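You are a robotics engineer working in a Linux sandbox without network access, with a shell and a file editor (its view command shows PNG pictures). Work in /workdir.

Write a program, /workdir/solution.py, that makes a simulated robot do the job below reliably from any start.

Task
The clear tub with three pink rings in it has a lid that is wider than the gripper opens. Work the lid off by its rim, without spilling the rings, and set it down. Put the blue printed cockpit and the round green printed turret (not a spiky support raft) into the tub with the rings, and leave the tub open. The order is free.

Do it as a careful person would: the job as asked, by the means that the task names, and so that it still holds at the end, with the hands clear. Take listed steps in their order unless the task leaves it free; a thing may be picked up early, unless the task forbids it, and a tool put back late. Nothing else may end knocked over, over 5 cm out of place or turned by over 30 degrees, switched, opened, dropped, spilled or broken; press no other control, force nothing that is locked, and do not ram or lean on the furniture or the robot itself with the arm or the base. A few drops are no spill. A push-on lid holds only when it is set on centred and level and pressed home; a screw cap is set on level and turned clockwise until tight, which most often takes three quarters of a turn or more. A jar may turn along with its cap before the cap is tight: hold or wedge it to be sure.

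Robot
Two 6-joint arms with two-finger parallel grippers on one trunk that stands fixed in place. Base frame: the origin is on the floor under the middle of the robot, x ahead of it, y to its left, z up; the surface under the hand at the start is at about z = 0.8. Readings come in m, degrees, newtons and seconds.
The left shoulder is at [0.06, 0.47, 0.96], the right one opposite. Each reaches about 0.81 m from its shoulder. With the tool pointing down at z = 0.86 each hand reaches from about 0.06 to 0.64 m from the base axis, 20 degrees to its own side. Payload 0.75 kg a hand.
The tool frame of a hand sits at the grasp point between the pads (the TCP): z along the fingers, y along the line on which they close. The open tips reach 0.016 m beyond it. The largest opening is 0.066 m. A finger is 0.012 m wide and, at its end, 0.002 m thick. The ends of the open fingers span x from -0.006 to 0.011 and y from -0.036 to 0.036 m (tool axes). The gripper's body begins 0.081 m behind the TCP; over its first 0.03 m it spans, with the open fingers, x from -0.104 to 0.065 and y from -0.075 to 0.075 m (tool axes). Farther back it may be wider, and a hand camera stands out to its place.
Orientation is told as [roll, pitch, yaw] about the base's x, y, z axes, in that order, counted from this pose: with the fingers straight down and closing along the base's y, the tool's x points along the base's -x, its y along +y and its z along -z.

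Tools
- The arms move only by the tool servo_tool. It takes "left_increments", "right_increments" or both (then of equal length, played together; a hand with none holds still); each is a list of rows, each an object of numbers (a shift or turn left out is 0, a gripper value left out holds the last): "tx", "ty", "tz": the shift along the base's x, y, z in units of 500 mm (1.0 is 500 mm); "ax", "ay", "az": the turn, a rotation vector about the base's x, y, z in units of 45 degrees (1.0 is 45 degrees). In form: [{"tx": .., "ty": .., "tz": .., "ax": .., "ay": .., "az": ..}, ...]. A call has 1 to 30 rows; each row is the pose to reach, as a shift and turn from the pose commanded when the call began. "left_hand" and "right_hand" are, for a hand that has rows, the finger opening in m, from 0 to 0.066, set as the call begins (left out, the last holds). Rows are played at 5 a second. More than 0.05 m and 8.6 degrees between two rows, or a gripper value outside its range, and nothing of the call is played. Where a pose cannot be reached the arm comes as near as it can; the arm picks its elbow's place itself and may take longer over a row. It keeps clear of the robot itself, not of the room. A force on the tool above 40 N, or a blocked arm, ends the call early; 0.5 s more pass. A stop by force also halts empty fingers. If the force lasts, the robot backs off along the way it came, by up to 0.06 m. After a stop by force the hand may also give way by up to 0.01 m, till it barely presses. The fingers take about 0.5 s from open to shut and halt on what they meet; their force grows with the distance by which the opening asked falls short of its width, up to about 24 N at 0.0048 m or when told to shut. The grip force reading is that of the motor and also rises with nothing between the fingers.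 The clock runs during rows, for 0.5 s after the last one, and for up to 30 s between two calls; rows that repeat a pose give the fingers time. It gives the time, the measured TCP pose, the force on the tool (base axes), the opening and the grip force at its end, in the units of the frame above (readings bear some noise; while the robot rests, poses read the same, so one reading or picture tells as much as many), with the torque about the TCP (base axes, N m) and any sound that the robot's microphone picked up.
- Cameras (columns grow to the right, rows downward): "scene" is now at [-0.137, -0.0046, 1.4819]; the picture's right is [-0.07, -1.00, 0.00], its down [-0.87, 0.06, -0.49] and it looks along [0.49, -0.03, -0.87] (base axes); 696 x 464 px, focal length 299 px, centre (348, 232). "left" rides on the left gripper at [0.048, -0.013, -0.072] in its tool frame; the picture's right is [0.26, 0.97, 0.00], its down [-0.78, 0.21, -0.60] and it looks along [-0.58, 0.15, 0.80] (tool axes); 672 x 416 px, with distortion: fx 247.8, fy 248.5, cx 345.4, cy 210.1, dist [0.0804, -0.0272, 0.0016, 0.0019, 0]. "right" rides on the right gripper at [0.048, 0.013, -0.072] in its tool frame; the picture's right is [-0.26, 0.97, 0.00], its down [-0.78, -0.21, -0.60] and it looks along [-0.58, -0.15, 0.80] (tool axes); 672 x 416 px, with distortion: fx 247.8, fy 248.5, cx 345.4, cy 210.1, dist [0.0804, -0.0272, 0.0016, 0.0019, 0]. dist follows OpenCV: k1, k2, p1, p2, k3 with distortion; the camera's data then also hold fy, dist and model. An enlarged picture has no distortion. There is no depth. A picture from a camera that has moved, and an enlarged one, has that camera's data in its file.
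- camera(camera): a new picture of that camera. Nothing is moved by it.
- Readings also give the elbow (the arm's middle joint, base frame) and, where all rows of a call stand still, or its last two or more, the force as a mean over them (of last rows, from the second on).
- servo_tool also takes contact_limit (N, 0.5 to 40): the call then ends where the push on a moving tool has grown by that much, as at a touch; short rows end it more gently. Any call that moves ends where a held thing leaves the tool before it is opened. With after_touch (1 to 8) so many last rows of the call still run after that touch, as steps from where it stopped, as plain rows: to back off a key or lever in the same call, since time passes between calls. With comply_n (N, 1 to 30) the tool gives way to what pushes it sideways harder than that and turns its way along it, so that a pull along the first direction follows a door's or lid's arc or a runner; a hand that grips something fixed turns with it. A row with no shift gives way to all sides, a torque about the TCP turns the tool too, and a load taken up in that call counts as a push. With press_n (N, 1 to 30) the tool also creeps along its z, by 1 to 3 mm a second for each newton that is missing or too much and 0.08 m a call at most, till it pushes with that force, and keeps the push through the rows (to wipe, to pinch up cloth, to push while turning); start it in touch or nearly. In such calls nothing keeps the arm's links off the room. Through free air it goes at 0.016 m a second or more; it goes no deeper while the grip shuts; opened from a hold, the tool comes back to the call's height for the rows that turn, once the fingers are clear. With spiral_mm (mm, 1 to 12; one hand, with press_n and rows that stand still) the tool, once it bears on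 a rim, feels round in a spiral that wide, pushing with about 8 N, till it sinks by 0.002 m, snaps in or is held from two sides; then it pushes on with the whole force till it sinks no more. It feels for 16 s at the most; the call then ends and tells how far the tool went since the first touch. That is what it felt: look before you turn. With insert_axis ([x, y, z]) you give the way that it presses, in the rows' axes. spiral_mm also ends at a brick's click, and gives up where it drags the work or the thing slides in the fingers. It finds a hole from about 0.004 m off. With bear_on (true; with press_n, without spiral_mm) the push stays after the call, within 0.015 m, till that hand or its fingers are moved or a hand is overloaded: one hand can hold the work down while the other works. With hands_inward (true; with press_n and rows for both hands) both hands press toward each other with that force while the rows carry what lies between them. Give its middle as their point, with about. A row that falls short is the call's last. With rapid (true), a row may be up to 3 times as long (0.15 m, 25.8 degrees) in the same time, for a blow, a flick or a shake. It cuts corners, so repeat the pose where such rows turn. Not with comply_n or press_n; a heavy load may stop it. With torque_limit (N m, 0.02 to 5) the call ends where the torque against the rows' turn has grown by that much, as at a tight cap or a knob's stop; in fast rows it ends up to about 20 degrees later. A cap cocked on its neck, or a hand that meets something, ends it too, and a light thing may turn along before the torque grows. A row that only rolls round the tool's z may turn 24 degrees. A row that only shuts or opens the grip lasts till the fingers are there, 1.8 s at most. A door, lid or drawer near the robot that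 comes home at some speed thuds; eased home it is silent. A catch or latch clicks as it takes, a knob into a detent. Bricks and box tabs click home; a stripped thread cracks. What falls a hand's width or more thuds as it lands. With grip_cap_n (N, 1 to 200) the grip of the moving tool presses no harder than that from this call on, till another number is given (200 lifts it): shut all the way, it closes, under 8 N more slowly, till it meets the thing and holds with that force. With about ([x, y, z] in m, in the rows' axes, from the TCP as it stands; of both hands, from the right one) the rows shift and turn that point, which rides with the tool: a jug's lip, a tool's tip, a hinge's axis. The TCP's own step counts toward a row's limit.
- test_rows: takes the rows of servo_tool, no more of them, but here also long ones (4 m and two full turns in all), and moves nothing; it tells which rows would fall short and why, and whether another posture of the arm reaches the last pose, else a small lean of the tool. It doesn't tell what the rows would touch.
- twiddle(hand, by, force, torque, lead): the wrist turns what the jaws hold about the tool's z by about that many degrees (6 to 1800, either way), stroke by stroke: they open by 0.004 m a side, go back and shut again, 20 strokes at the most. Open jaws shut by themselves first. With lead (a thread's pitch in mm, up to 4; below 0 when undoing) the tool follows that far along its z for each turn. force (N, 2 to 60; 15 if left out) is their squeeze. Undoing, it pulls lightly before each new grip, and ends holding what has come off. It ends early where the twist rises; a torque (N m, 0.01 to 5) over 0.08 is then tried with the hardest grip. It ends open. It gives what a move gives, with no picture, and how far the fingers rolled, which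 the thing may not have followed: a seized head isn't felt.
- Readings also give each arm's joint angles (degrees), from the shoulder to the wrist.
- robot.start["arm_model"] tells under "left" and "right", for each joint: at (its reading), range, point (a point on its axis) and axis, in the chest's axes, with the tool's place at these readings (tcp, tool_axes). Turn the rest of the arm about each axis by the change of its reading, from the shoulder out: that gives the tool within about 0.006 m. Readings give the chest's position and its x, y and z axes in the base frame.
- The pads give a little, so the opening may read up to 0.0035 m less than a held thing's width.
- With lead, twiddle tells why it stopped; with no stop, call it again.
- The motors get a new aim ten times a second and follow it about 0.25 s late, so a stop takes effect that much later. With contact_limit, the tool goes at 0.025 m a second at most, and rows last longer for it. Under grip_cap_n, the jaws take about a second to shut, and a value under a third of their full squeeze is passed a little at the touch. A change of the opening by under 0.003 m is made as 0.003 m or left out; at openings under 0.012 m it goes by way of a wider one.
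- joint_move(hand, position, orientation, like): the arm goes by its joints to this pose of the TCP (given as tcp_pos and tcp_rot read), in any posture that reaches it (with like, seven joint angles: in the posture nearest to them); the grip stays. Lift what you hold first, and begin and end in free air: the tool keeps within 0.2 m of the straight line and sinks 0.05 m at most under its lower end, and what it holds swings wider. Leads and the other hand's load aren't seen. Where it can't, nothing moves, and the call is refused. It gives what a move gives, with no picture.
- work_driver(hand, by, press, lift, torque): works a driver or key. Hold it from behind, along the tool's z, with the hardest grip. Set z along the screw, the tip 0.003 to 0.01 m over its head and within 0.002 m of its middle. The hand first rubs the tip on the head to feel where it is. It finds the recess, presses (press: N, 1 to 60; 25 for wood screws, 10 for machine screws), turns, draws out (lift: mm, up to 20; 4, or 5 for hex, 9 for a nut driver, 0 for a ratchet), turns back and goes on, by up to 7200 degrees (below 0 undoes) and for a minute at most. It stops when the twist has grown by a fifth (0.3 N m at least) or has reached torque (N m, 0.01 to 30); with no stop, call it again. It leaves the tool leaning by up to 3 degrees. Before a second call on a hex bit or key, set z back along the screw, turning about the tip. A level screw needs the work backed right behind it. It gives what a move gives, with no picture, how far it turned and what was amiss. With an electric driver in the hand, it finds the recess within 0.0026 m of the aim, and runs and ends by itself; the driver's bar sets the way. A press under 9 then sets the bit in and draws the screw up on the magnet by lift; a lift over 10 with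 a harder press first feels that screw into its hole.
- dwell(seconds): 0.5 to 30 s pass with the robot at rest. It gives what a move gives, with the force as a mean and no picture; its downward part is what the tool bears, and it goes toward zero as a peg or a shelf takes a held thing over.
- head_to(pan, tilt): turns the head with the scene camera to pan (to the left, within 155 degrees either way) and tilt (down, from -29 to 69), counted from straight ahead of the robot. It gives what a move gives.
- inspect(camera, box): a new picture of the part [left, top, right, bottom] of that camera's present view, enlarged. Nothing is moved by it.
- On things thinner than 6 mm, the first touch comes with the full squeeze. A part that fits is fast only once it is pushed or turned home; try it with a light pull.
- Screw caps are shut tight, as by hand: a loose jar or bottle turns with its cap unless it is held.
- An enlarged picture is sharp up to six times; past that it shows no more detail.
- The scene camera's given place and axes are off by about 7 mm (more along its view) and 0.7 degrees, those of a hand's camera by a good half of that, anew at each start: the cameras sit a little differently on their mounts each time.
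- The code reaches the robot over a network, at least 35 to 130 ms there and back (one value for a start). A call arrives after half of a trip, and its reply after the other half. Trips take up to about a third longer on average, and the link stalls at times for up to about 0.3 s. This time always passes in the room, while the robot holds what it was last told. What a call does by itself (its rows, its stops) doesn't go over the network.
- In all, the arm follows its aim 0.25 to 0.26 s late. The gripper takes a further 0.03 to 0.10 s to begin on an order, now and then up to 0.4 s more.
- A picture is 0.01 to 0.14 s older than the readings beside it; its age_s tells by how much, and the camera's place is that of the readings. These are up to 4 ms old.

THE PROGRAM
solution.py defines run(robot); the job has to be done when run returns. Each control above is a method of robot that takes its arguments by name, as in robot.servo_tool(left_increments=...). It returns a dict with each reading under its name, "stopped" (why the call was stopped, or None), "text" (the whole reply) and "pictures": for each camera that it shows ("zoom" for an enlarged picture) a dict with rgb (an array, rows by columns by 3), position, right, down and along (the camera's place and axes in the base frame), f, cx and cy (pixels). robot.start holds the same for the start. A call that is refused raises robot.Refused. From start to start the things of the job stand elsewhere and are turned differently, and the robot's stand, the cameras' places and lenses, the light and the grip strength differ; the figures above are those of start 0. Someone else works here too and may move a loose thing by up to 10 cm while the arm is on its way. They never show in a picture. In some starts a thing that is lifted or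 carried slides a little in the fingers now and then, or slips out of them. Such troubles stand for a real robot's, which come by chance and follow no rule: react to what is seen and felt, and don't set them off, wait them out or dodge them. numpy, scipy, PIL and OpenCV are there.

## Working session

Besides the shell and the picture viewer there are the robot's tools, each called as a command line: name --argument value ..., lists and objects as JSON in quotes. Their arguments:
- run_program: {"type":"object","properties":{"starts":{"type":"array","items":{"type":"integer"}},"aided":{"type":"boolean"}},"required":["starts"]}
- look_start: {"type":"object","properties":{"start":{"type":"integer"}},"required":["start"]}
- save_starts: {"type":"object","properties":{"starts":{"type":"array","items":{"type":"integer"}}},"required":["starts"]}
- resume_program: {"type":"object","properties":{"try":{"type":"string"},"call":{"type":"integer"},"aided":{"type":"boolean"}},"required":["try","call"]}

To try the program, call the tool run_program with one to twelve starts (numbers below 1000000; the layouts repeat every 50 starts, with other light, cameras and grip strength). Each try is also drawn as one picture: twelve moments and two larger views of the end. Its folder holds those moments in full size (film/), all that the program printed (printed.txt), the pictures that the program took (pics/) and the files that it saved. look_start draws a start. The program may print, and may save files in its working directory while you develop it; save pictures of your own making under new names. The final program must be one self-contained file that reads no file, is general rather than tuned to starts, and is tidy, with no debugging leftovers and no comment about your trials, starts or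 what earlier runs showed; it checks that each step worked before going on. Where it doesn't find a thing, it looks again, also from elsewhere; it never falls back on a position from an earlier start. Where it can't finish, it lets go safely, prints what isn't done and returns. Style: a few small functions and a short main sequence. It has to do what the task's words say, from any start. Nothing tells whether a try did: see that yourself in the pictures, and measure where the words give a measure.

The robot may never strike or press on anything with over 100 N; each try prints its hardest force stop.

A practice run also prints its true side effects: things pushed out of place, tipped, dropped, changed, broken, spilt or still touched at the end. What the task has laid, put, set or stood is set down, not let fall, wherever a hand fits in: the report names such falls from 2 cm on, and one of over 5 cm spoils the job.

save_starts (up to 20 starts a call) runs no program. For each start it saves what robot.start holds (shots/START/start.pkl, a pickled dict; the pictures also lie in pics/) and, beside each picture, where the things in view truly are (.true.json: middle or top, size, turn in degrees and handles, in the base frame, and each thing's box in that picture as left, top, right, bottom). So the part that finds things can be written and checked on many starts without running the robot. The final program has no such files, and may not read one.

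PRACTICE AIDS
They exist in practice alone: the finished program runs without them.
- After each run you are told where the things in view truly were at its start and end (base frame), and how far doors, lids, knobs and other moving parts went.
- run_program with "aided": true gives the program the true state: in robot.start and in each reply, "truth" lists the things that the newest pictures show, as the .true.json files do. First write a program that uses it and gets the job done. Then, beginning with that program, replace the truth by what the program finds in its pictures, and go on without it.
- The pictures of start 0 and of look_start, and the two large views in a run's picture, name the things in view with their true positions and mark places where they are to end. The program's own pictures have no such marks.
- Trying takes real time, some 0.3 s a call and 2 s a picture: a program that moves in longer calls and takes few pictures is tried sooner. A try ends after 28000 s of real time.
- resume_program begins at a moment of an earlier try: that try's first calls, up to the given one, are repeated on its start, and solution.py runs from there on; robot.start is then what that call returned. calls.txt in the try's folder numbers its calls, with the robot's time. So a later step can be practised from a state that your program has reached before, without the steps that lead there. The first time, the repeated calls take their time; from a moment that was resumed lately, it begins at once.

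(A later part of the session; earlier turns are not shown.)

View /workdir/pics/m0.png

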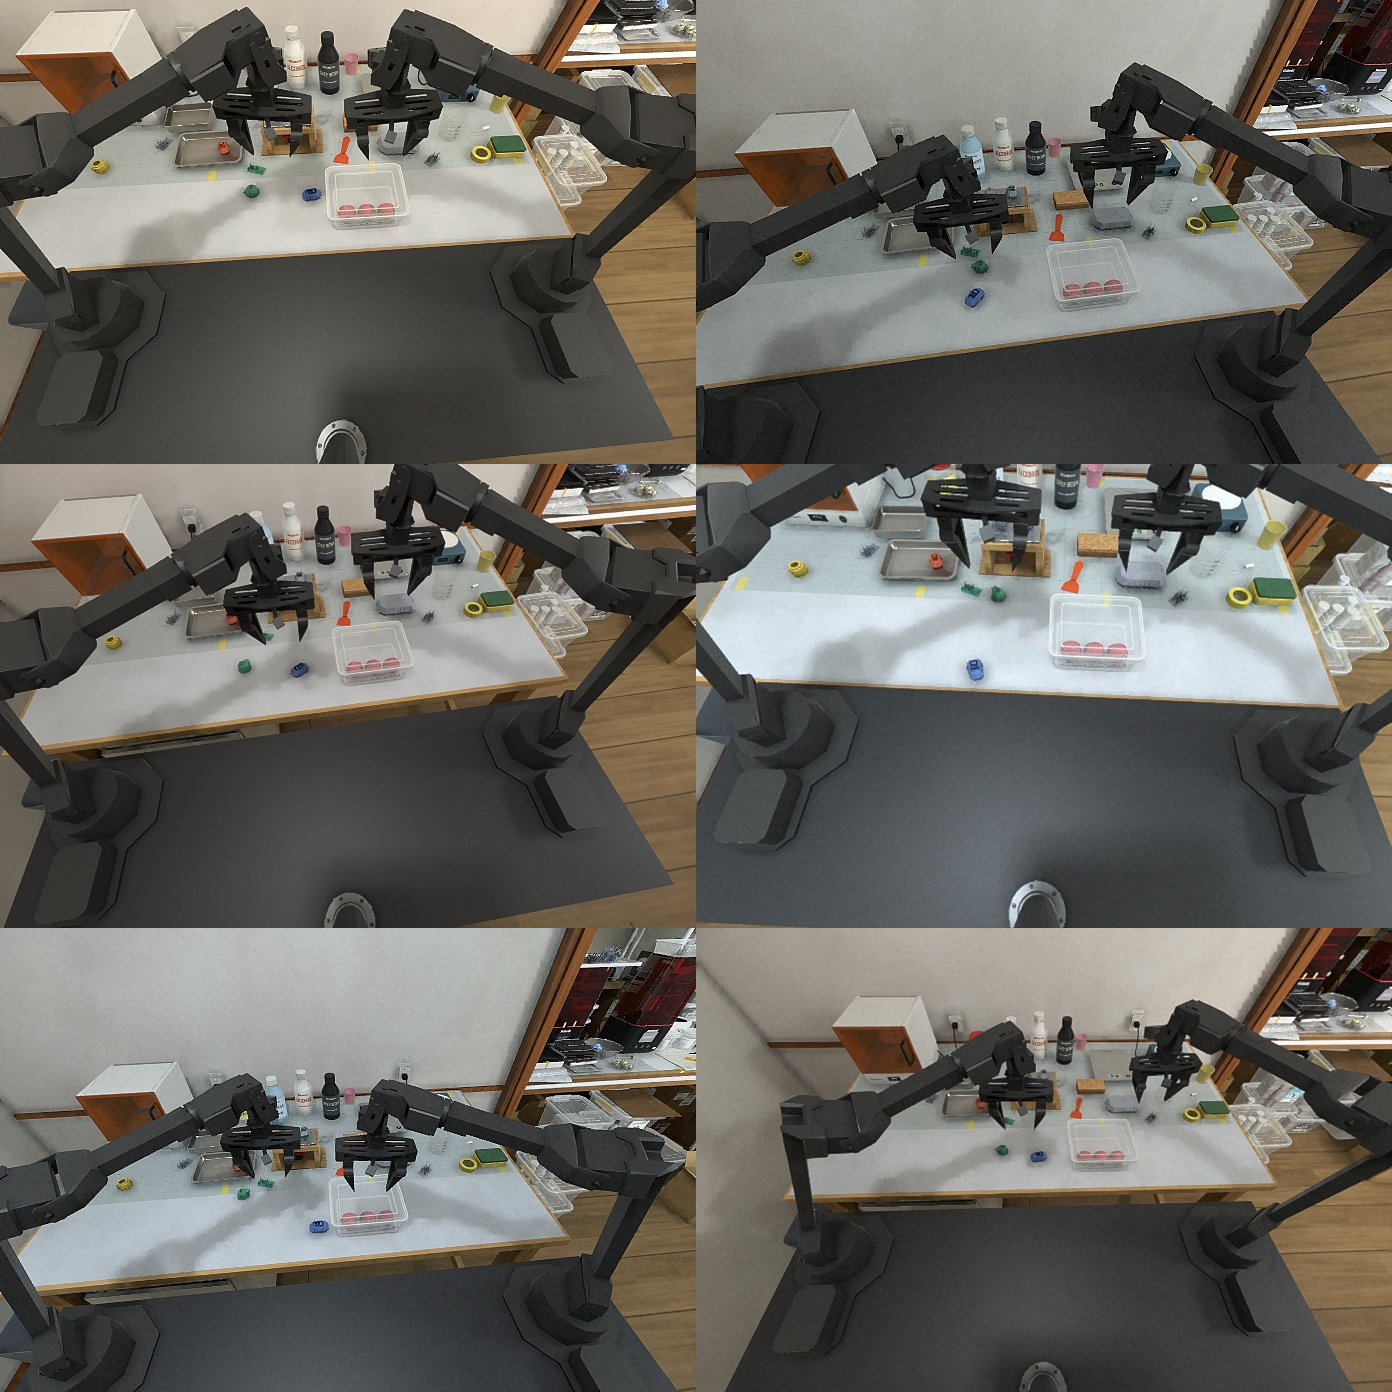

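View /workdir/pics/m6.png

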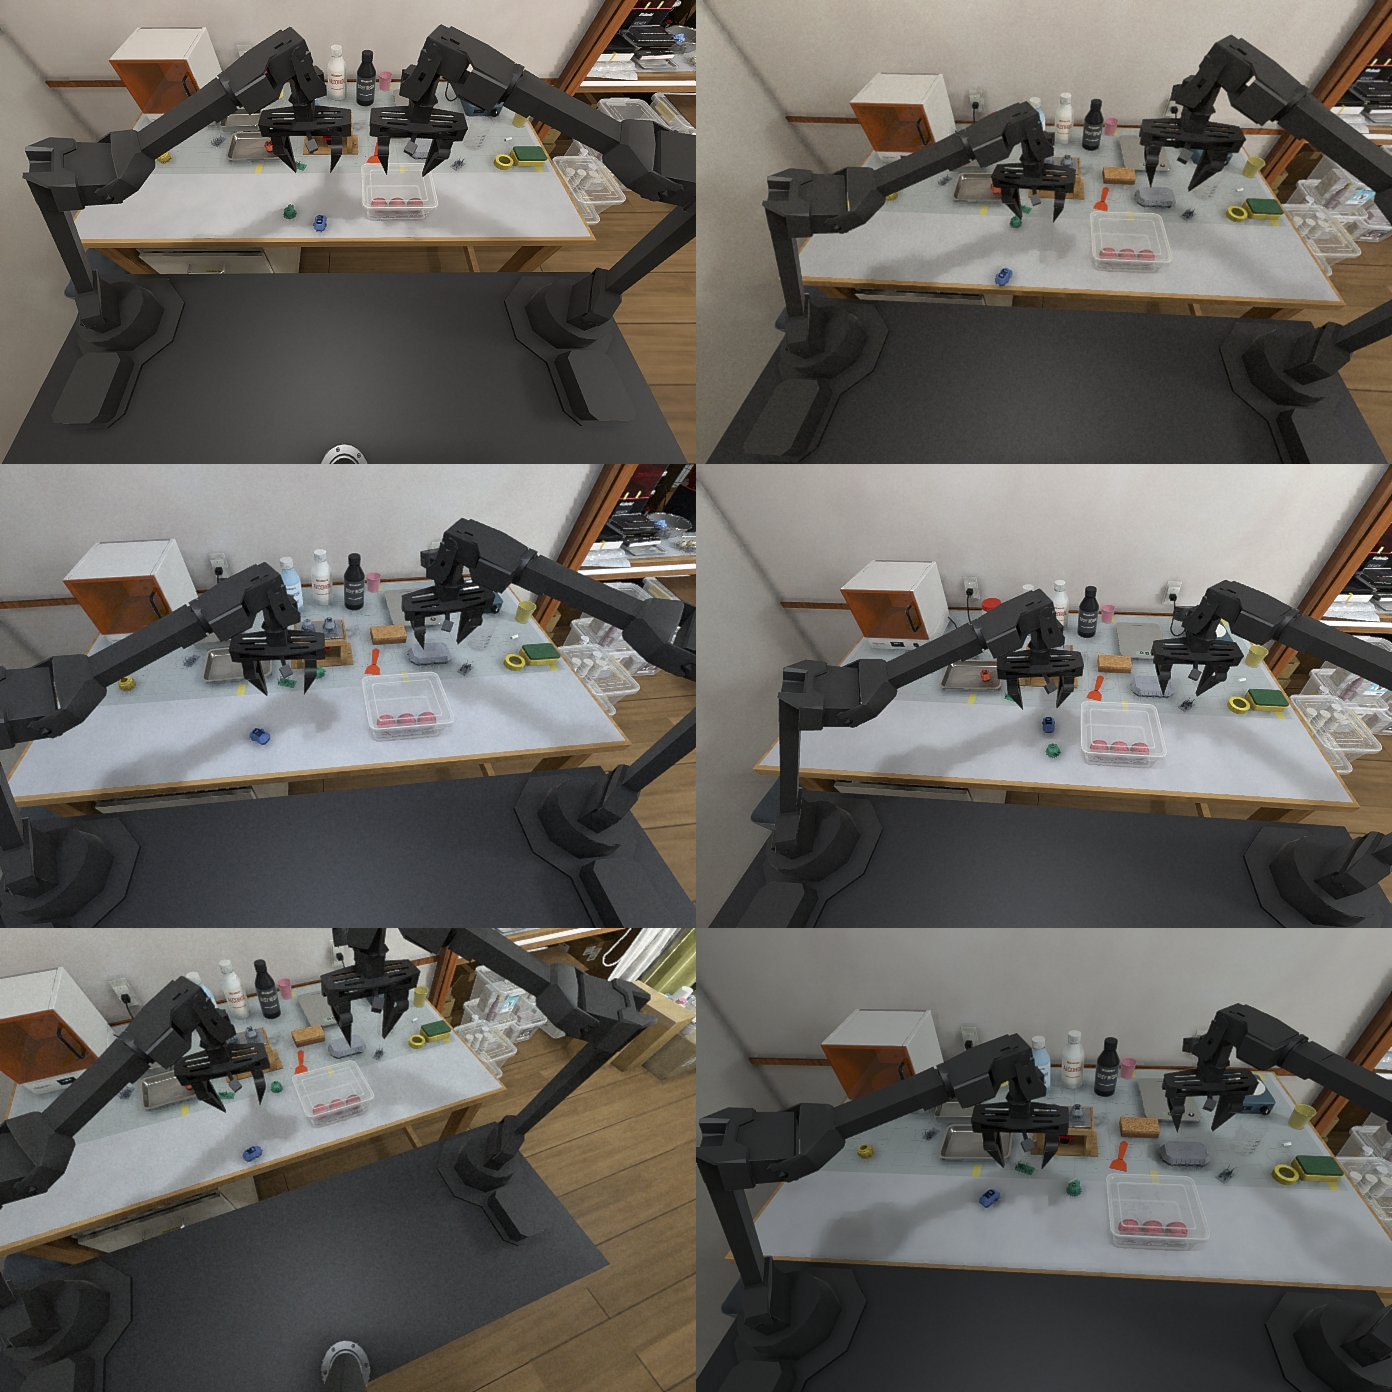

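```bash
cd /workdir; cat > base.py <<'E'
import numpy as np, cv2, pickle, math
from scipy.spatial.transform import Rotation as Rot
R0 = np.diag([-1.0, 1.0, -1.0])
def rpy(r,p,y): return Rot.from_euler('xyz',[r,p,y],degrees=True).as_matrix() @ R0
def to_rpy(R): return Rot.from_matrix(R@R0.T).as_euler('xyz',degrees=True)
def axes(z,y):
    z=np.array(z,float); z/=np.linalg.norm(z); y=np.array(y,float); y-=z*(y@z); y/=np.linalg.norm(y)
    return np.column_stack([np.cross(y,z),y,z])
class Bot:
    def __init__(s,robot):
        s.r=robot; s.last=robot.start; s.n=0
    def pose(s,h): return np.array(s.last[h+'_tcp_pos']), rpy(*s.last[h+'_tcp_rot'])
    def rows(s,d,rv,step=0.04,turn=7.5):
        n=max(1,math.ceil(np.linalg.norm(d)/step),math.ceil(np.degrees(np.linalg.norm(rv))/turn))
        return [dict(zip(('tx','ty','tz','ax','ay','az'),map(float,np.r_[d/0.5,np.degrees(rv)/45]*(i+1)/n))) for i in range(n)]
    def show(s,h,tag=''):
        L=s.last
        print(tag,h,'t',L['time'],'p',L[h+'_tcp_pos'],'r',L[h+'_tcp_rot'],'F',L[h+'_contact_force'],'M',L[h+'_moment'],'w',L[h+'_grip_width'],'g',L[h+'_grasp_force'],'J',L[h+'_joint angles'],'stop',L['stopped'])
    def shift(s,h,d,rv=(0,0,0),grip=None,step=0.04,turn=7.5,hold=0,**k):
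        rows=s.rows(np.array(d,float),np.array(rv,float),step,turn); rows+= [rows[-1]]*hold
        a={h+'_increments':rows}
        if grip is not None: a[h+'_hand']=grip
        s.last=s.r.servo_tool(**a,**k); s.show(h,'move'); return s.last
    def go(s,h,p,R=None,**k):
        p0,Rn=s.pose(h)
        rv=np.zeros(3) if R is None else Rot.from_matrix(R@Rn.T).as_rotvec()
        return s.shift(h,np.array(p)-p0,rv,**k)
    def jm(s,h,p,R,like=None):
        k={} if like is None else {'like':like}
        s.last=s.r.joint_move(hand=h,position=list(map(float,p)),orientation=list(map(float,to_rpy(R))),**k); s.show(h,'jm'); return s.last
    def keep(s,name,o):
        pickle.dump(o,open(name+'.pkl','wb'))
E
cat > e1.py <<'E'
def run(robot):
    b=Bot(robot)
    print([ (t['name'],t['centre']) for t in robot.start['truth']] if isinstance(robot.start['truth'],list) else robot.start['truth'])
    r=robot.inspect(camera='scene',box=[310,150,426,235]); print(r['text'], r.keys(), r['pictures'].keys())
    r=b.go('left',[0.25,0.35,1.05]); print(r['text'], r['pictures'].keys())
    # right hand: look at the tub from the right side, low
    R=axes([0,0.7,-0.7],[1,0,0]) 
    for z,y in [([0,.7,-.7],[1,0,0]),([0,.7,-.7],[-1,0,0]),([0,.9,-.4],[0,.4,.9]),([0,.9,-.4],[0,-.4,-.9])]:
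        p0,Rn=b.pose('right'); R=axes(z,y)
        rv=Rot.from_matrix(R@Rn.T).as_rotvec()
        rows=b.rows(np.array([0.33,-0.25,0.9])-p0,rv)
        print(z,y,robot.test_rows(right_increments=rows)['text'])
    b.go('right',[0.33,-0.30,1.0],rpy(0,0,0))
    b.go('right',[0.33,-0.27,0.90],rpy(0,0,90))
    r=robot.camera(camera='right'); print(r['text'])
    r=robot.inspect(camera='right',box=[200,100,480,280])
    b.go('right',[0.33,-0.23,0.87],axes([0,.5,-.85],[-1,0,0]))
    r=robot.camera(camera='right')
    r=robot.inspect(camera='right',box=[200,100,480,280])
E
cat base.py e1.py > solution.py
```

```text
(no output)
```

run_program --starts '[0]' --aided true

```text
start 0: the program ran to its end; ended at 9 s after 13 calls; force stops 0; side effects: none; picture: runs/003_start0/film.png
truly, at the start (base frame, m): print tub middle [0.33, -0.1, 0.836], turned -90.0 degrees; printed cockpit middle [0.375, 0.044, 0.812], turned -170.0 degrees; printed turret middle [0.401, 0.211, 0.814], turned -140.0 degrees; print tub lid middle [0.33, -0.1, 0.87], turned -90.0 degrees; printed collar middle [0.293, -0.101, 0.825], turned -91.0 degrees; printed collar middle [0.293, -0.153, 0.825], turned -91.0 degrees; printed collar middle [0.294, -0.049, 0.825], turned -91.0 degrees; cockpit print middle [0.59, 0.07, 0.918], turned -90.0 degrees; turret print middle [0.59, 0.132, 0.921], turned -90.0 degrees; support raft middle [0.485, 0.205, 0.81], turned -110.0 degrees; loaded build plate middle [0.59, 0.1, 0.856], turned -90.0 degrees; support raft middle [0.485, -0.325, 0.812], turned -50.0 degrees; plastic scraper middle [0.548, -0.06, 0.803], turned -15.0 degrees; printed hull middle [0.55, -0.23, 0.815], turned -90.0 degrees; printed cockpit middle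 [0.57, 0.31, 0.814], turned -70.0 degrees
truly, at the end (base frame, m): print tub middle [0.33, -0.1, 0.836], turned -90.0 degrees; printed cockpit middle [0.375, 0.044, 0.812], turned -170.0 degrees; printed turret middle [0.401, 0.211, 0.814], turned -140.0 degrees; printed collar middle [0.293, -0.153, 0.825], turned -91.0 degrees; print tub lid middle [0.33, -0.1, 0.87], turned -90.0 degrees; printed collar middle [0.293, -0.101, 0.825], turned -91.0 degrees; printed collar middle [0.294, -0.049, 0.825], turned -91.0 degrees; printed hull middle [0.55, -0.23, 0.815], turned -90.0 degrees; plastic scraper middle [0.548, -0.06, 0.803], turned -15.0 degrees; masking tape middle [0.49, -0.475, 0.809], turned -90.0 degrees; beaker middle [0.59, -0.4, 0.845], turned -90.0 degrees; sanding block middle [0.654, -0.12, 0.815], turned -90.0 degrees; support raft middle [0.485, 0.205, 0.81], turned -110.0 degrees; sponge middle [0.51, -0.56, 0.816]; printed cockpit middle [0.57, 0.31, 0.814], turned -70.0 degrees; steel parts tray middle [0.57, 0.35, 0.81], turned -88.0 degrees
truly, parts that move: kitchen scale tare button slides from 0 (shut) to 2 (open) mm: -0 at the start, -0 to -0 on the way, -0 at the end
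[('print tub', [0.33, -0.1, 0.836]), ('printed cockpit', [0.375, 0.044, 0.812]), ('printed turret', [0.401, 0.211, 0.814]), ('print tub lid', [0.33, -0.1, 0.87]), ('printed collar', [0.293, -0.101, 0.825]), ('printed collar', [0.293, -0.153, 0.825]), ('printed collar', [0.294, -0.049, 0.825]), ('cockpit print', [0.59, 0.07, 0.918]), ('turret print', [0.59, 0.132, 0.921]), ('support raft', [0.485, 0.205, 0.81]), ('loaded build plate', [0.59, 0.1, 0.856]), ('support raft', [0.485, -0.325, 0.812]), ('plastic scraper', [0.548, -0.06, 0.803]), ('printed hull', [0.55, -0.23, 0.815]), ('printed cockpit', [0.57, 0.31, 0.814])]
5.46 times; it has an f, cx and cy of its own dict_keys(['stopped', 'text', '5.46 times; it has an f, cx and cy of its own', 'truth', 'pictures']) dict_keys(['zoom'])
move left t 2.1 p [0.2509, 0.3449, 1.056] r [0.3, 1.0, -0.2] F [9.9, -6.0, 7.3] M [0.16, 0.35, 0.02] w 0.066 g 0.0 J [33.0, -24.1, 0.0, 114.6, 0.3, 90.6, 32.8] stop None
time: 2.1
left_tcp_pos: [0.2509, 0.3449, 1.056]
left_tcp_rot: [0.3, 1.0, -0.2]
left_contact_force: [9.9, -6.0, 7.3]
left_moment: [0.16, 0.35, 0.02]
left_grip_width: 0.066
left_grasp_force: 0.0
left_joint angles: [33.0, -24.1, 0.0, 114.6, 0.3, 90.6, 32.8]
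left_elbow: [0.0031, 0.5071, 1.2582]
right_tcp_pos: [0.2626, -0.1231, 1.0862]
right_tcp_rot: [-0.7, 0.3, 0.1]
right_contact_force: [0.0, 3.0, 3.5]
right_moment: [-0.11, 0.08, -0.03]
right_grip_width: 0.066
right_grasp_force: 0.1
right_joint angles: [59.7, 9.3, 0.0, 73.2, 0.0, 98.3, 59.6]
right_elbow: [0.1142, -0.378, 1.247]
left joints allow a turn about the tool's z of: [200.0, -140.0]
chest position: [0.0001, -0.0, 0.96]
chest axes: [[1.0, 0.0, 0.0], [0.0, 1.0, 0.0], [0.0, 0.0, 1.0]]
head pan, tilt: [-3.8, 60.5] dict_keys([])
[0, 0.7, -0.7] [1, 0, 0] every row is in reach
[0, 0.7, -0.7] [-1, 0, 0] every row is in reach
[0, 0.9, -0.4] [0, 0.4, 0.9] every row is in reach
[0, 0.9, -0.4] [0, -0.4, -0.9] every row is in reach
move right t 4.4 p [0.3308, -0.2993, 0.9989] r [-0.2, 0.9, -0.1] F [11.8, 8.1, 3.3] M [-0.22, 0.17, -0.04] w 0.066 g 0.0 J [32.0, -5.5, 0.0, 108.2, 0.4, 78.2, 31.9] stop None
move right t 7.6 p [0.3288, -0.2715, 0.9091] r [1.6, -1.3, 89.4] F [3.0, 1.1, 6.9] M [-0.13, 0.26, -0.05] w 0.066 g 0.1 J [35.3, 3.0, 0.0, 116.6, 2.2, 61.1, -55.3] stop None
taken
move right t 9.2 p [0.3296, -0.2299, 0.8691] r [-0.7, -30.0, 91.3] F [4.1, 1.0, 6.8] M [-0.07, 0.21, 0.19] w 0.066 g 0.1 J [27.5, 5.9, 0.0, 128.7, 44.2, 39.4, -97.1] stop None
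```

```bash
cd /workdir; ls runs/003_start0 runs/003_start0/*; cat runs/003_start0/calls.txt | cut -c1-200
```

```text
runs/003_start0/calls.txt
runs/003_start0/film.png
runs/003_start0/printed.txt
runs/003_start0/solution.py

runs/003_start0:
calls.txt
film
film.png
pics
printed.txt
solution.py

runs/003_start0/film:
00_0s.png
01_0s.png
02_0s.png
03_8s.png
04_8s.png
05_8s.png
06_8s.png
07_8s.png
08_8s.png
09_9s.png
10_9s.png
11_9s.png

runs/003_start0/pics:
000_left.json
000_left.png
000_right.json
000_right.png
000_scene.json
000_scene.png
001_zoom.json
001_zoom.png
010_right.json
010_right.png
011_zoom.json
011_zoom.png
013_right.json
013_right.png
014_zoom.json
014_zoom.png
1 0.1 s inspect
2 2.1 s servo_tool
3 2.2 s test_rows
4 2.4 s test_rows
5 2.5 s test_rows
6 2.6 s test_rows
7 4.4 s servo_tool
8 7.6 s servo_tool
9 7.7 s camera
10 7.8 s inspect
11 9.2 s servo_tool
12 9.3 s camera
13 9.4 s inspect
```

View /workdir/runs/003_start0/film.png

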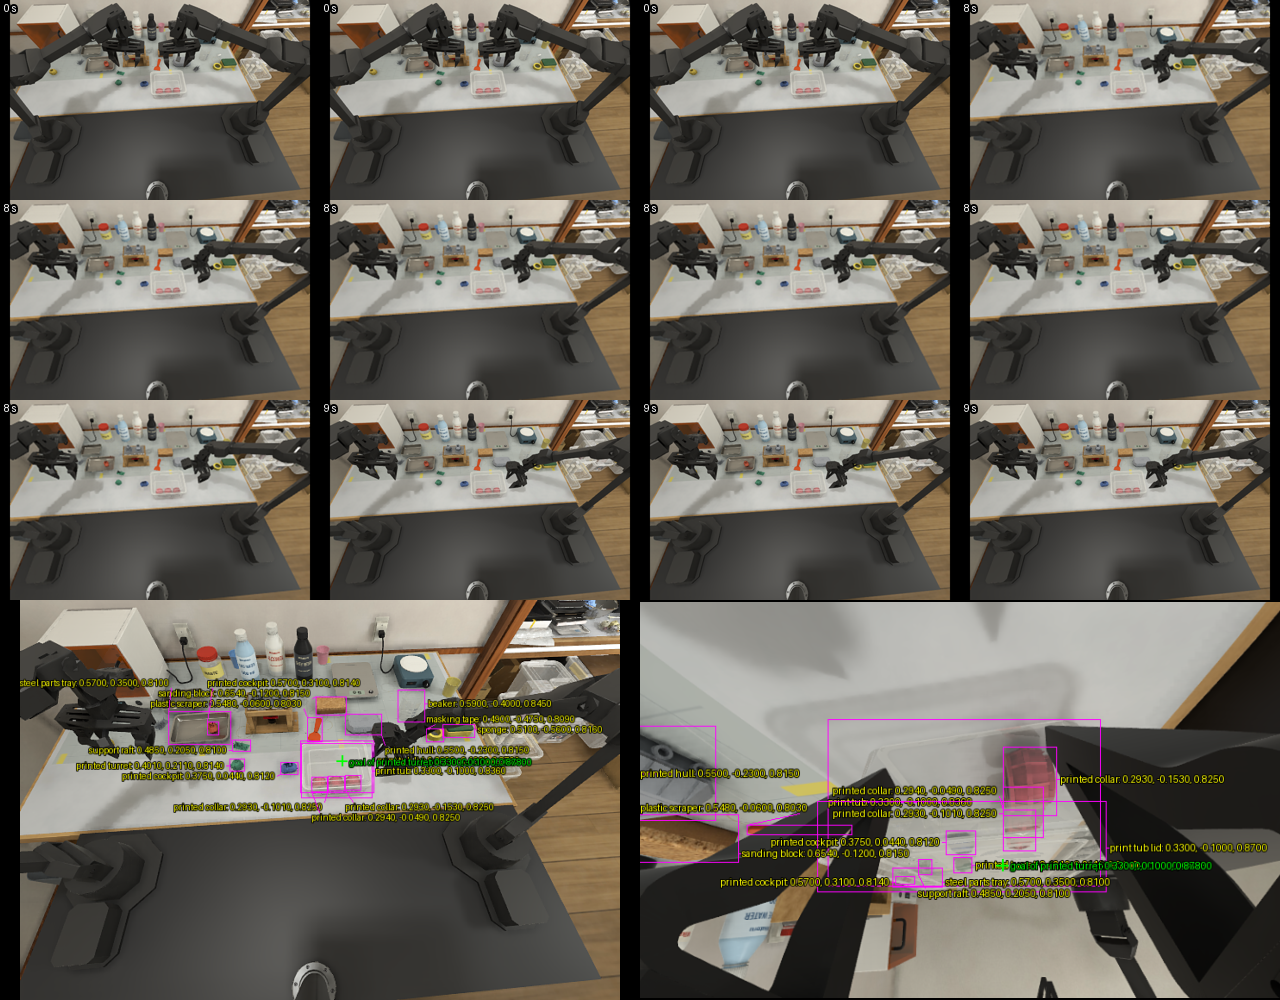

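```bash
cd /workdir; cat > mont.py <<'E'
import sys
from PIL import Image, ImageDraw
out=sys.argv[1]; cols=int(sys.argv[2]); sc=float(sys.argv[3]); fs=sys.argv[4:]
ims=[Image.open(f).convert('RGB') for f in fs]
ims=[i.resize((int(i.width*sc),int(i.height*sc)),Image.LANCZOS) for i in ims]
w=max(i.width for i in ims); h=max(i.height for i in ims)
W=Image.new('RGB',(w*cols,h*((len(ims)+cols-1)//cols)))
for k,i in enumerate(ims):
    ImageDraw.Draw(i).text((3,3),fs[k].replace('runs/','').replace('/pics',''),fill=(255,255,0))
    W.paste(i,((k%cols)*w,(k//cols)*h))
W.save(out)
E
cd runs/003_start0/pics; python3 /workdir/mont.py /workdir/pics/a.png 2 1 001_zoom.png 010_right.png 011_zoom.png 014_zoom.png; cat 001_zoom.json 011_zoom.json; python3 -c "
from PIL import Image
for f in ['001_zoom.png','011_zoom.png']: print(Image.open(f).size)"
```

```text
{"position": [-0.137, -0.0046, 1.4819], "right": [-0.0666, -0.9978, 0.0], "down": [-0.8682, 0.058, -0.4928], "along": [0.4917, -0.0328, -0.8701], "f": 1631.6, "cx": 238.8, "cy": 447.6, "age_s": 0.05}{"position": [0.3172, -0.3213, 0.9807], "right": [-0.9649, 0.2607, 0.0318], "down": [0.2258, 0.7618, 0.6072], "along": [0.134, 0.5931, -0.7939], "f": 580.2, "cx": 348.7, "cy": 253.8, "age_s": 0.046}(696, 464)
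(672, 416)
```

View /workdir/pics/a.png

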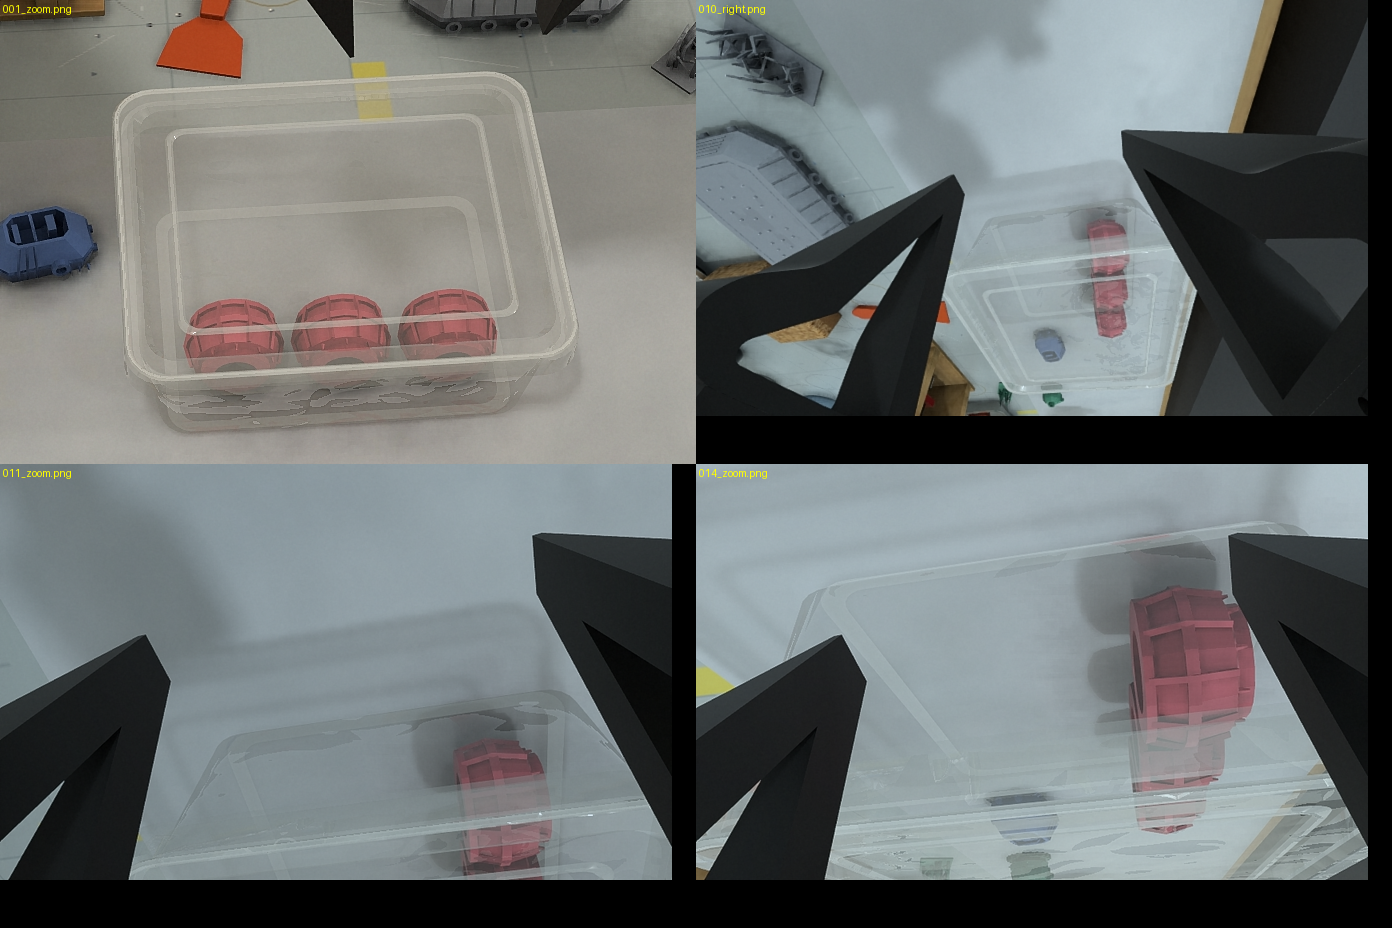

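```bash
cd /workdir; cat >> base.py <<'E'
def project(pic,P):
    d=np.array(P,float)-pic['position']
    return np.array([pic['cx']+pic['f']*(d@pic['right'])/(d@pic['along']), pic['cy']+pic['f']*(d@pic['down'])/(d@pic['along'])])
def zoom_at(robot,P,half=58):
    u,v=project(robot.start['pictures']['scene'],P)
    r=robot.inspect(camera='scene',box=[int(u-half),int(v-half*2/3),int(u+half),int(v+half*2/3)])
    tr(r); return r
def tr(r,names=('print tub','print tub lid')):
    for t in r.get('truth',[]):
        if t['name'] in names: print('     ',t['name'],t['centre'],'yaw',t['yaw'],'tilt',t['tilt'],t['foot_top_z'])
E
cat > e2.py <<'E'
def run(robot):
    b=Bot(robot)
    tub=[np.array(t['centre']) for t in robot.start['truth'] if t['name']=='print tub'][0]
    b.go('left',[0.25,0.35,1.05])
    th=20; R=rpy(90-th,0,0); z=R[:,2]
    E=np.array([tub[0],tub[1]-0.1025,0.8695])
    G=E+(0.006-0.016)*z
    b.go('right',G-0.08*z+[0,0,0.10],R,grip=0.04)
    b.go('right',G-0.04*z,R); b.go('right',G-0.04*z,R)
    zoom_at(robot,G)
    robot.camera(camera='right')
    b.go('right',G,R,step=0.01); b.go('right',G,R,step=0.01)
    zoom_at(robot,G)
    robot.camera(camera='right')
    b.shift('right',[0,0,0],grip=0.0,hold=4)
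    zoom_at(robot,G)
    robot.camera(camera='right')
    for i in range(4):
        b.shift('right',[0,0,0.015],step=0.005)
        zoom_at(robot,G+[0,0.06,0],70)
    robot.camera(camera='right')
    b.last=robot.dwell(seconds=5); b.show('right')
    zoom_at(robot,G+[0,0.06,0],70)
E
cat base.py e2.py > solution.py
```

```text
(no output)
```

run_program --starts '[0]' --aided true

```text
start 0: the program ran to its end; ended at 23 s after 24 calls; force stops 0; side effects: print tub was pushed out of place; print tub is still touched; print tub/cap is still touched; picture: runs/004_start0/film.png
truly, at the start (base frame, m): print tub middle [0.33, -0.1, 0.836], turned -90.0 degrees; printed cockpit middle [0.375, 0.044, 0.812], turned -170.0 degrees; printed turret middle [0.401, 0.211, 0.814], turned -140.0 degrees; print tub lid middle [0.33, -0.1, 0.87], turned -90.0 degrees; printed collar middle [0.293, -0.101, 0.825], turned -91.0 degrees; printed collar middle [0.293, -0.153, 0.825], turned -91.0 degrees; printed collar middle [0.294, -0.049, 0.825], turned -91.0 degrees; cockpit print middle [0.59, 0.07, 0.918], turned -90.0 degrees; turret print middle [0.59, 0.132, 0.921], turned -90.0 degrees; support raft middle [0.485, 0.205, 0.81], turned -110.0 degrees; loaded build plate middle [0.59, 0.1, 0.856], turned -90.0 degrees; support raft middle [0.485, -0.325, 0.812], turned -50.0 degrees; plastic scraper middle [0.548, -0.06, 0.803], turned -15.0 degrees; printed hull middle [0.55, -0.23, 0.815], turned -90.0 degrees; printed cockpit middle [0.57, 0.31, 0.814], turned -70.0 degrees
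truly, at the end (base frame, m): print tub middle [0.332, -0.112, 0.858], turned -89.0 degrees; printed cockpit middle [0.375, 0.044, 0.812], turned -170.0 degrees; printed turret middle [0.401, 0.211, 0.814], turned -140.0 degrees; printed collar middle [0.296, -0.167, 0.857], turned -91.0 degrees; print tub lid middle [0.33, -0.105, 0.891], turned -89.0 degrees; printed collar middle [0.296, -0.115, 0.845], turned -91.0 degrees; printed collar middle [0.296, -0.064, 0.833], turned -91.0 degrees; support raft middle [0.485, -0.325, 0.812], turned -50.0 degrees; printed hull middle [0.55, -0.23, 0.815], turned -90.0 degrees; plastic scraper middle [0.548, -0.06, 0.803], turned -15.0 degrees; masking tape middle [0.49, -0.475, 0.809], turned -90.0 degrees; beaker middle [0.59, -0.4, 0.845], turned -90.0 degrees; sanding block middle [0.654, -0.12, 0.815], turned -90.0 degrees; support raft middle [0.485, 0.205, 0.81], turned -110.0 degrees; cockpit print middle [0.59, 0.07, 0.918], turned -90.0 degrees; printed cockpit middle [0.57, 0.31, 0.814], turned -70.0 degrees
 [0.8, 0.872]
      print tub lid [0.33, -0.1, 0.87] yaw -90.0 tilt 0 [0.864, 0.875]
move right t 8.5 p [0.3284, -0.2133, 0.8699] r [70.0, 0.6, -0.1] F [-9.9, -4.6, 6.7] M [0.26, 0.05, 0.2] w 0.04 g 0.1 J [14.4, 21.7, 0.0, 136.5, 95.5, 66.3, -66.2] stop None
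move right t 9.3 p [0.3305, -0.2118, 0.8704] r [70.1, 0.0, 0.0] F [-8.4, -2.8, 2.2] M [0.15, 0.01, -0.06] w 0.04 g 0.0 J [14.6, 21.8, 0.0, 136.1, 95.7, 66.2, -66.5] stop None
      print tub [0.33, -0.1, 0.836] yaw -90.0 tilt 0 [0.8, 0.872]
      print tub lid [0.33, -0.1, 0.87] yaw -90.0 tilt 0 [0.864, 0.875]
move right t 11.5 p [0.3304, -0.2078, 0.8803] r [71.1, -0.2, 0.3] F [-7.0, -0.8, 10.5] M [0.82, 0.34, 0.22] w 0.0146 g 24.1 J [15.1, 20.5, 0.0, 135.9, 95.8, 66.8, -65.4] stop None
      print tub [0.33, -0.1, 0.836] yaw -90.0 tilt 0 [0.8, 0.872]
      print tub lid [0.33, -0.1, 0.87] yaw -90.0 tilt 0 [0.864, 0.875]
move right t 13.0 p [0.3298, -0.2101, 0.8817] r [70.1, 0.6, 0.4] F [6.7, 2.7, -9.4] M [0.62, 0.16, 0.08] w 0.0146 g 24.2 J [14.9, 19.6, 0.0, 135.9, 94.4, 66.1, -63.2] stop None
      print tub [0.331, -0.103, 0.837] yaw -90.0 tilt 1 [0.8, 0.874]
      print tub lid [0.33, -0.103, 0.871] yaw -90.0 tilt 1 [0.864, 0.878]
move right t 14.3 p [0.3302, -0.2106, 0.8939] r [70.0, 0.7, 0.3] F [5.6, 3.6, -10.0] M [0.49, 0.09, 0.03] w 0.0133 g 24.1 J [14.8, 17.0, 0.0, 135.9, 93.1, 65.8, -60.4] stop None
      print tub [0.332, -0.105, 0.844] yaw -90.0 tilt 4 [0.799, 0.889]
      print tub lid [0.33, -0.103, 0.878] yaw -90.0 tilt 4 [0.862, 0.893]
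move right t 15.6 p [0.3292, -0.2118, 0.9076] r [69.8, 1.1, 0.3] F [-0.1, 1.2, -9.6] M [0.39, 0.12, 0.04] w 0.0124 g 24.3 J [14.6, 14.1, 0.0, 135.9, 91.3, 65.7, -56.7] stop None
      print tub [0.332, -0.109, 0.851] yaw -90.0 tilt 8 [0.798, 0.903]
      print tub lid [0.33, -0.104, 0.884] yaw -90.0 tilt 8 [0.86, 0.908]
move right t 16.9 p [0.329, -0.2123, 0.9223] r [69.7, 1.2, 0.1] F [-2.0, -2.1, -10.0] M [0.37, 0.07, 0.08] w 0.0115 g 24.0 J [14.6, 11.1, 0.0, 135.8, 90.1, 65.5, -53.2] stop None
      print tub [0.331, -0.113, 0.857] yaw -90.0 tilt 13 [0.798, 0.917]
      print tub lid [0.329, -0.105, 0.89] yaw -90.0 tilt 13 [0.858, 0.922]
 right t 22.8 p [0.3301, -0.2118, 0.9237] r [69.7, 0.9, 0.1] F [2.7, -1.0, -8.7] M [0.25, 0.12, 0.04] w 0.0115 g 23.7 J [14.6, 11.0, 0.0, 135.6, 90.0, 65.5, -53.2] stop None
      print tub [0.332, -0.112, 0.858] yaw -89.0 tilt 13 [0.797, 0.918]
      print tub lid [0.33, -0.105, 0.891] yaw -89.0 tilt 13 [0.858, 0.924]
```

```bash
cd /workdir; head -20 runs/004_start0/printed.txt | cut -c1-220; cd runs/004_start0/pics; ls *.png; python3 /workdir/mont.py /workdir/pics/a.png 2 1 $(ls *zoom.png | sed -n '2p;3p;7p') $(ls *right.png | tail -3)
```

```text
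move left t 2.0 p [0.2507, 0.3455, 1.056] r [0.3, 1.0, -0.2] F [9.9, -5.9, 7.3] M [0.17, 0.37, 0.02] w 0.066 g 0.0 J [32.9, -24.2, 0.0, 114.6, 0.3, 90.6, 32.7] stop None
move right t 4.6 p [0.3284, -0.2867, 1.0066] r [70.1, -0.4, -0.4] F [2.7, 0.5, 4.6] M [-0.26, -0.03, -0.14] w 0.04 g 0.0 J [-1.0, -4.8, 0.0, 133.9, 74.0, 78.0, -37.9] stop None
move right t 6.0 p [0.3294, -0.2505, 0.8905] r [70.7, 0.6, -0.1] F [0.9, -1.4, 5.2] M [0.23, 0.03, 0.25] w 0.04 g 0.1 J [6.5, 17.3, 0.0, 137.9, 87.4, 69.9, -63.0] stop None
move right t 6.9 p [0.3294, -0.2496, 0.8847] r [70.0, 0.3, -0.1] F [-4.5, -2.4, 5.7] M [0.21, 0.05, 0.26] w 0.04 g 0.2 J [6.9, 18.0, 0.0, 137.9, 87.7, 69.0, -64.0] stop None
      print tub [0.33, -0.1, 0.836] yaw -90.0 tilt 0 [0.8, 0.872]
      print tub lid [0.33, -0.1, 0.87] yaw -90.0 tilt 0 [0.864, 0.875]
move right t 8.5 p [0.3284, -0.2133, 0.8699] r [70.0, 0.6, -0.1] F [-9.9, -4.6, 6.7] M [0.26, 0.05, 0.2] w 0.04 g 0.1 J [14.4, 21.7, 0.0, 136.5, 95.5, 66.3, -66.2] stop None
move right t 9.3 p [0.3305, -0.2118, 0.8704] r [70.1, 0.0, 0.0] F [-8.4, -2.8, 2.2] M [0.15, 0.01, -0.06] w 0.04 g 0.0 J [14.6, 21.8, 0.0, 136.1, 95.7, 66.2, -66.5] stop None
      print tub [0.33, -0.1, 0.836] yaw -90.0 tilt 0 [0.8, 0.872]
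      print tub lid [0.33, -0.1, 0.87] yaw -90.0 tilt 0 [0.864, 0.875]
move right t 11.5 p [0.3304, -0.2078, 0.8803] r [71.1, -0.2, 0.3] F [-7.0, -0.8, 10.5] M [0.82, 0.34, 0.22] w 0.0146 g 24.1 J [15.1, 20.5, 0.0, 135.9, 95.8, 66.8, -65.4] stop None
      print tub [0.33, -0.1, 0.836] yaw -90.0 tilt 0 [0.8, 0.872]
      print tub lid [0.33, -0.1, 0.87] yaw -90.0 tilt 0 [0.864, 0.875]
move right t 13.0 p [0.3298, -0.2101, 0.8817] r [70.1, 0.6, 0.4] F [6.7, 2.7, -9.4] M [0.62, 0.16, 0.08] w 0.0146 g 24.2 J [14.9, 19.6, 0.0, 135.9, 94.4, 66.1, -63.2] stop None
      print tub [0.331, -0.103, 0.837] yaw -90.0 tilt 1 [0.8, 0.874]
      print tub lid [0.33, -0.103, 0.871] yaw -90.0 tilt 1 [0.864, 0.878]
move right t 14.3 p [0.3302, -0.2106, 0.8939] r [70.0, 0.7, 0.3] F [5.6, 3.6, -10.0] M [0.49, 0.09, 0.03] w 0.0133 g 24.1 J [14.8, 17.0, 0.0, 135.9, 93.1, 65.8, -60.4] stop None
      print tub [0.332, -0.105, 0.844] yaw -90.0 tilt 4 [0.799, 0.889]
      print tub lid [0.33, -0.103, 0.878] yaw -90.0 tilt 4 [0.862, 0.893]
move right t 15.6 p [0.3292, -0.2118, 0.9076] r [69.8, 1.1, 0.3] F [-0.1, 1.2, -9.6] M [0.39, 0.12, 0.04] w 0.0124 g 24.3 J [14.6, 14.1, 0.0, 135.9, 91.3, 65.7, -56.7] stop None
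000_left.png
000_right.png
000_scene.png
006_zoom.png
007_right.png
010_zoom.png
011_right.png
014_zoom.png
015_right.png
017_zoom.png
019_zoom.png
021_zoom.png
024_zoom.png
025_right.png
028_zoom.png
```

View /workdir/pics/a.png

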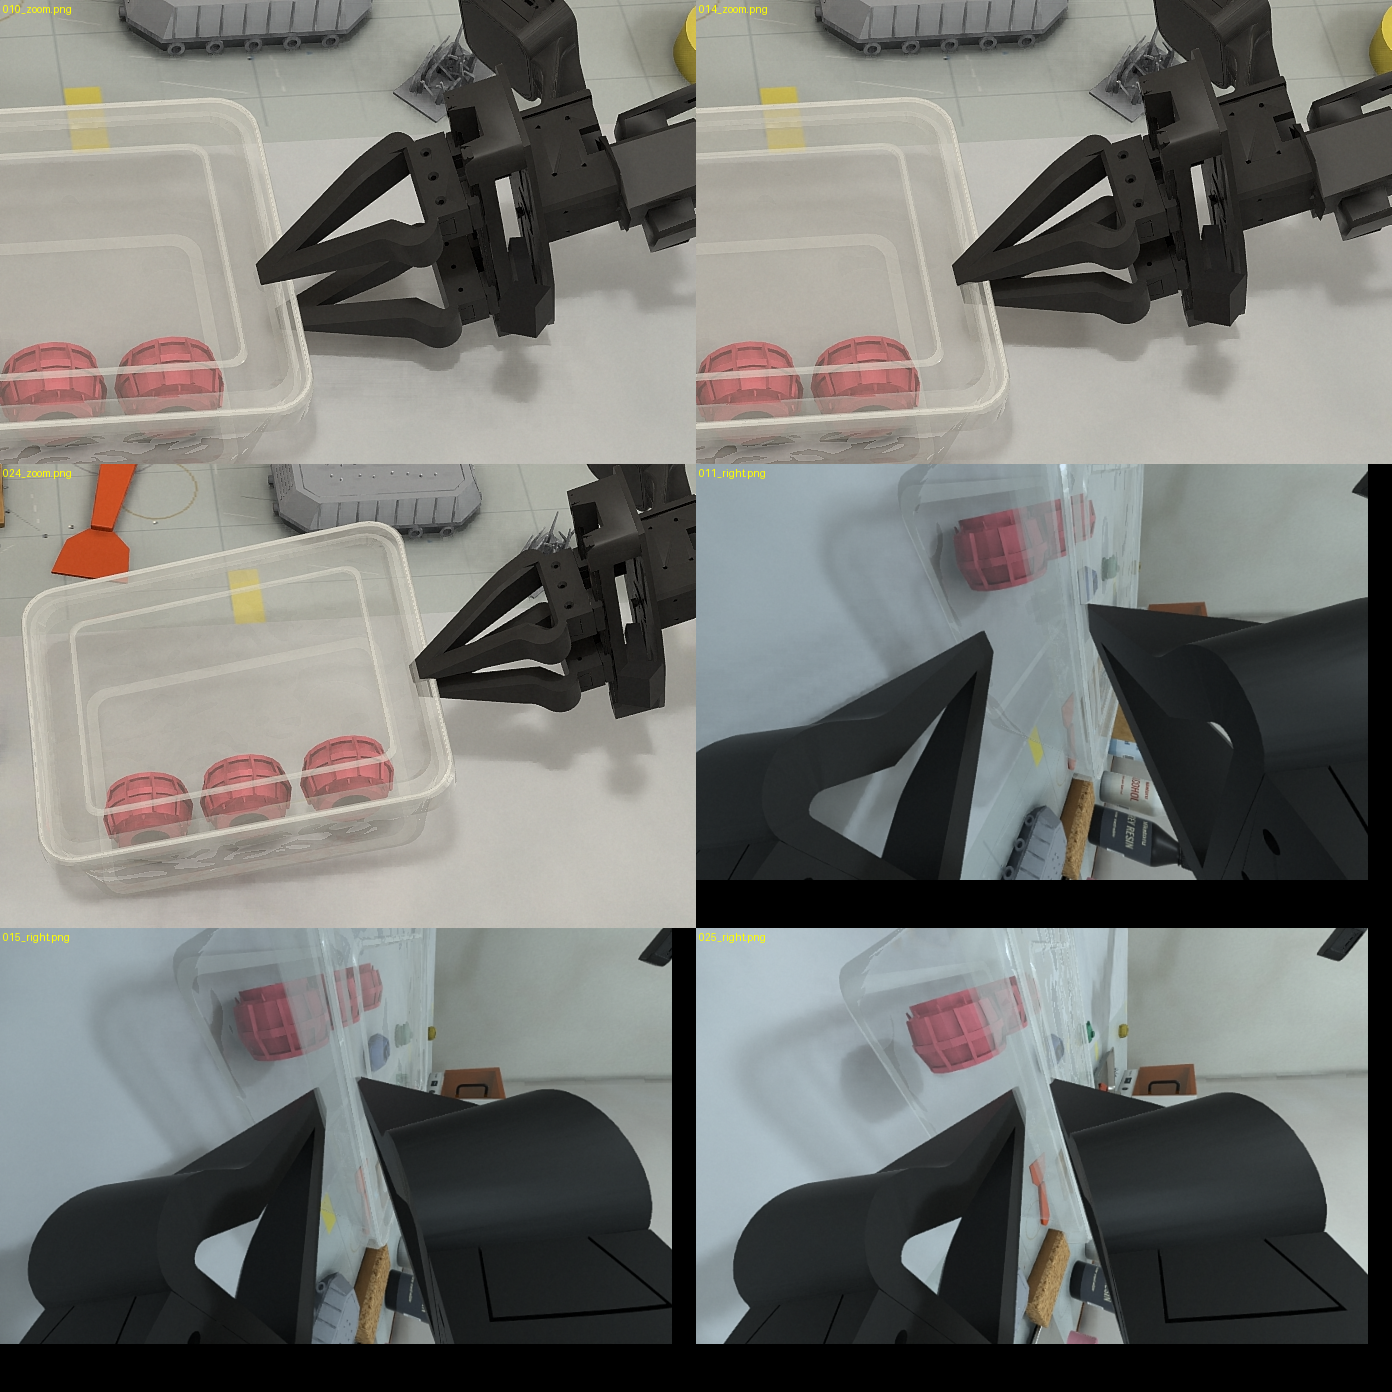

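```bash
cd /workdir; cat > e3.py <<'E'
def run(robot):
    b=Bot(robot)
    tub=[np.array(t['centre']) for t in robot.start['truth'] if t['name']=='print tub'][0]
    P=np.array([tub[0],tub[1]+0.088,0.875+0.016])
    b.go('left',P+[0,0.02,0.1],rpy(-20,0,0),grip=0.0)
    th=20; R=rpy(90-th,0,0); z=R[:,2]
    E=np.array([tub[0],tub[1]-0.1025,0.8695+0.009])
    G=E+(0.008-0.016)*z
    b.go('right',G-0.08*z+[0,0,0.10],R,grip=0.04)
    b.go('right',G-0.04*z,R); b.go('right',G-0.04*z,R)
    b.go('right',G,R,step=0.01); b.go('right',G,R,step=0.01)
    b.shift('right',[0,0,0],grip=0.0,hold=4)
    b.go('left',P+[0,0.005,0.03],rpy(-20,0,0)); b.go('left',P+[0,0.005,0.02],rpy(-20,0,0))
    zoom_at(robot,tub+[0,0,0.03],70)
    r=b.shift('left',[0,0,0],hold=10,press_n=15,bear_on=True,insert_axis=[0,0,-1]); print(r['text'])
    zoom_at(robot,tub+[0,0,0.03],70)
    for i in range(5):
        r=b.shift('right',[0,0,0.01],step=0.005); b.show('left')
        if 'sound' in r['text']: print(r['text'])
        zoom_at(robot,tub+[0,0,0.03],70)
    print(r['text'])
E
cat base.py e3.py > solution.py
```

```text
(no output)
```

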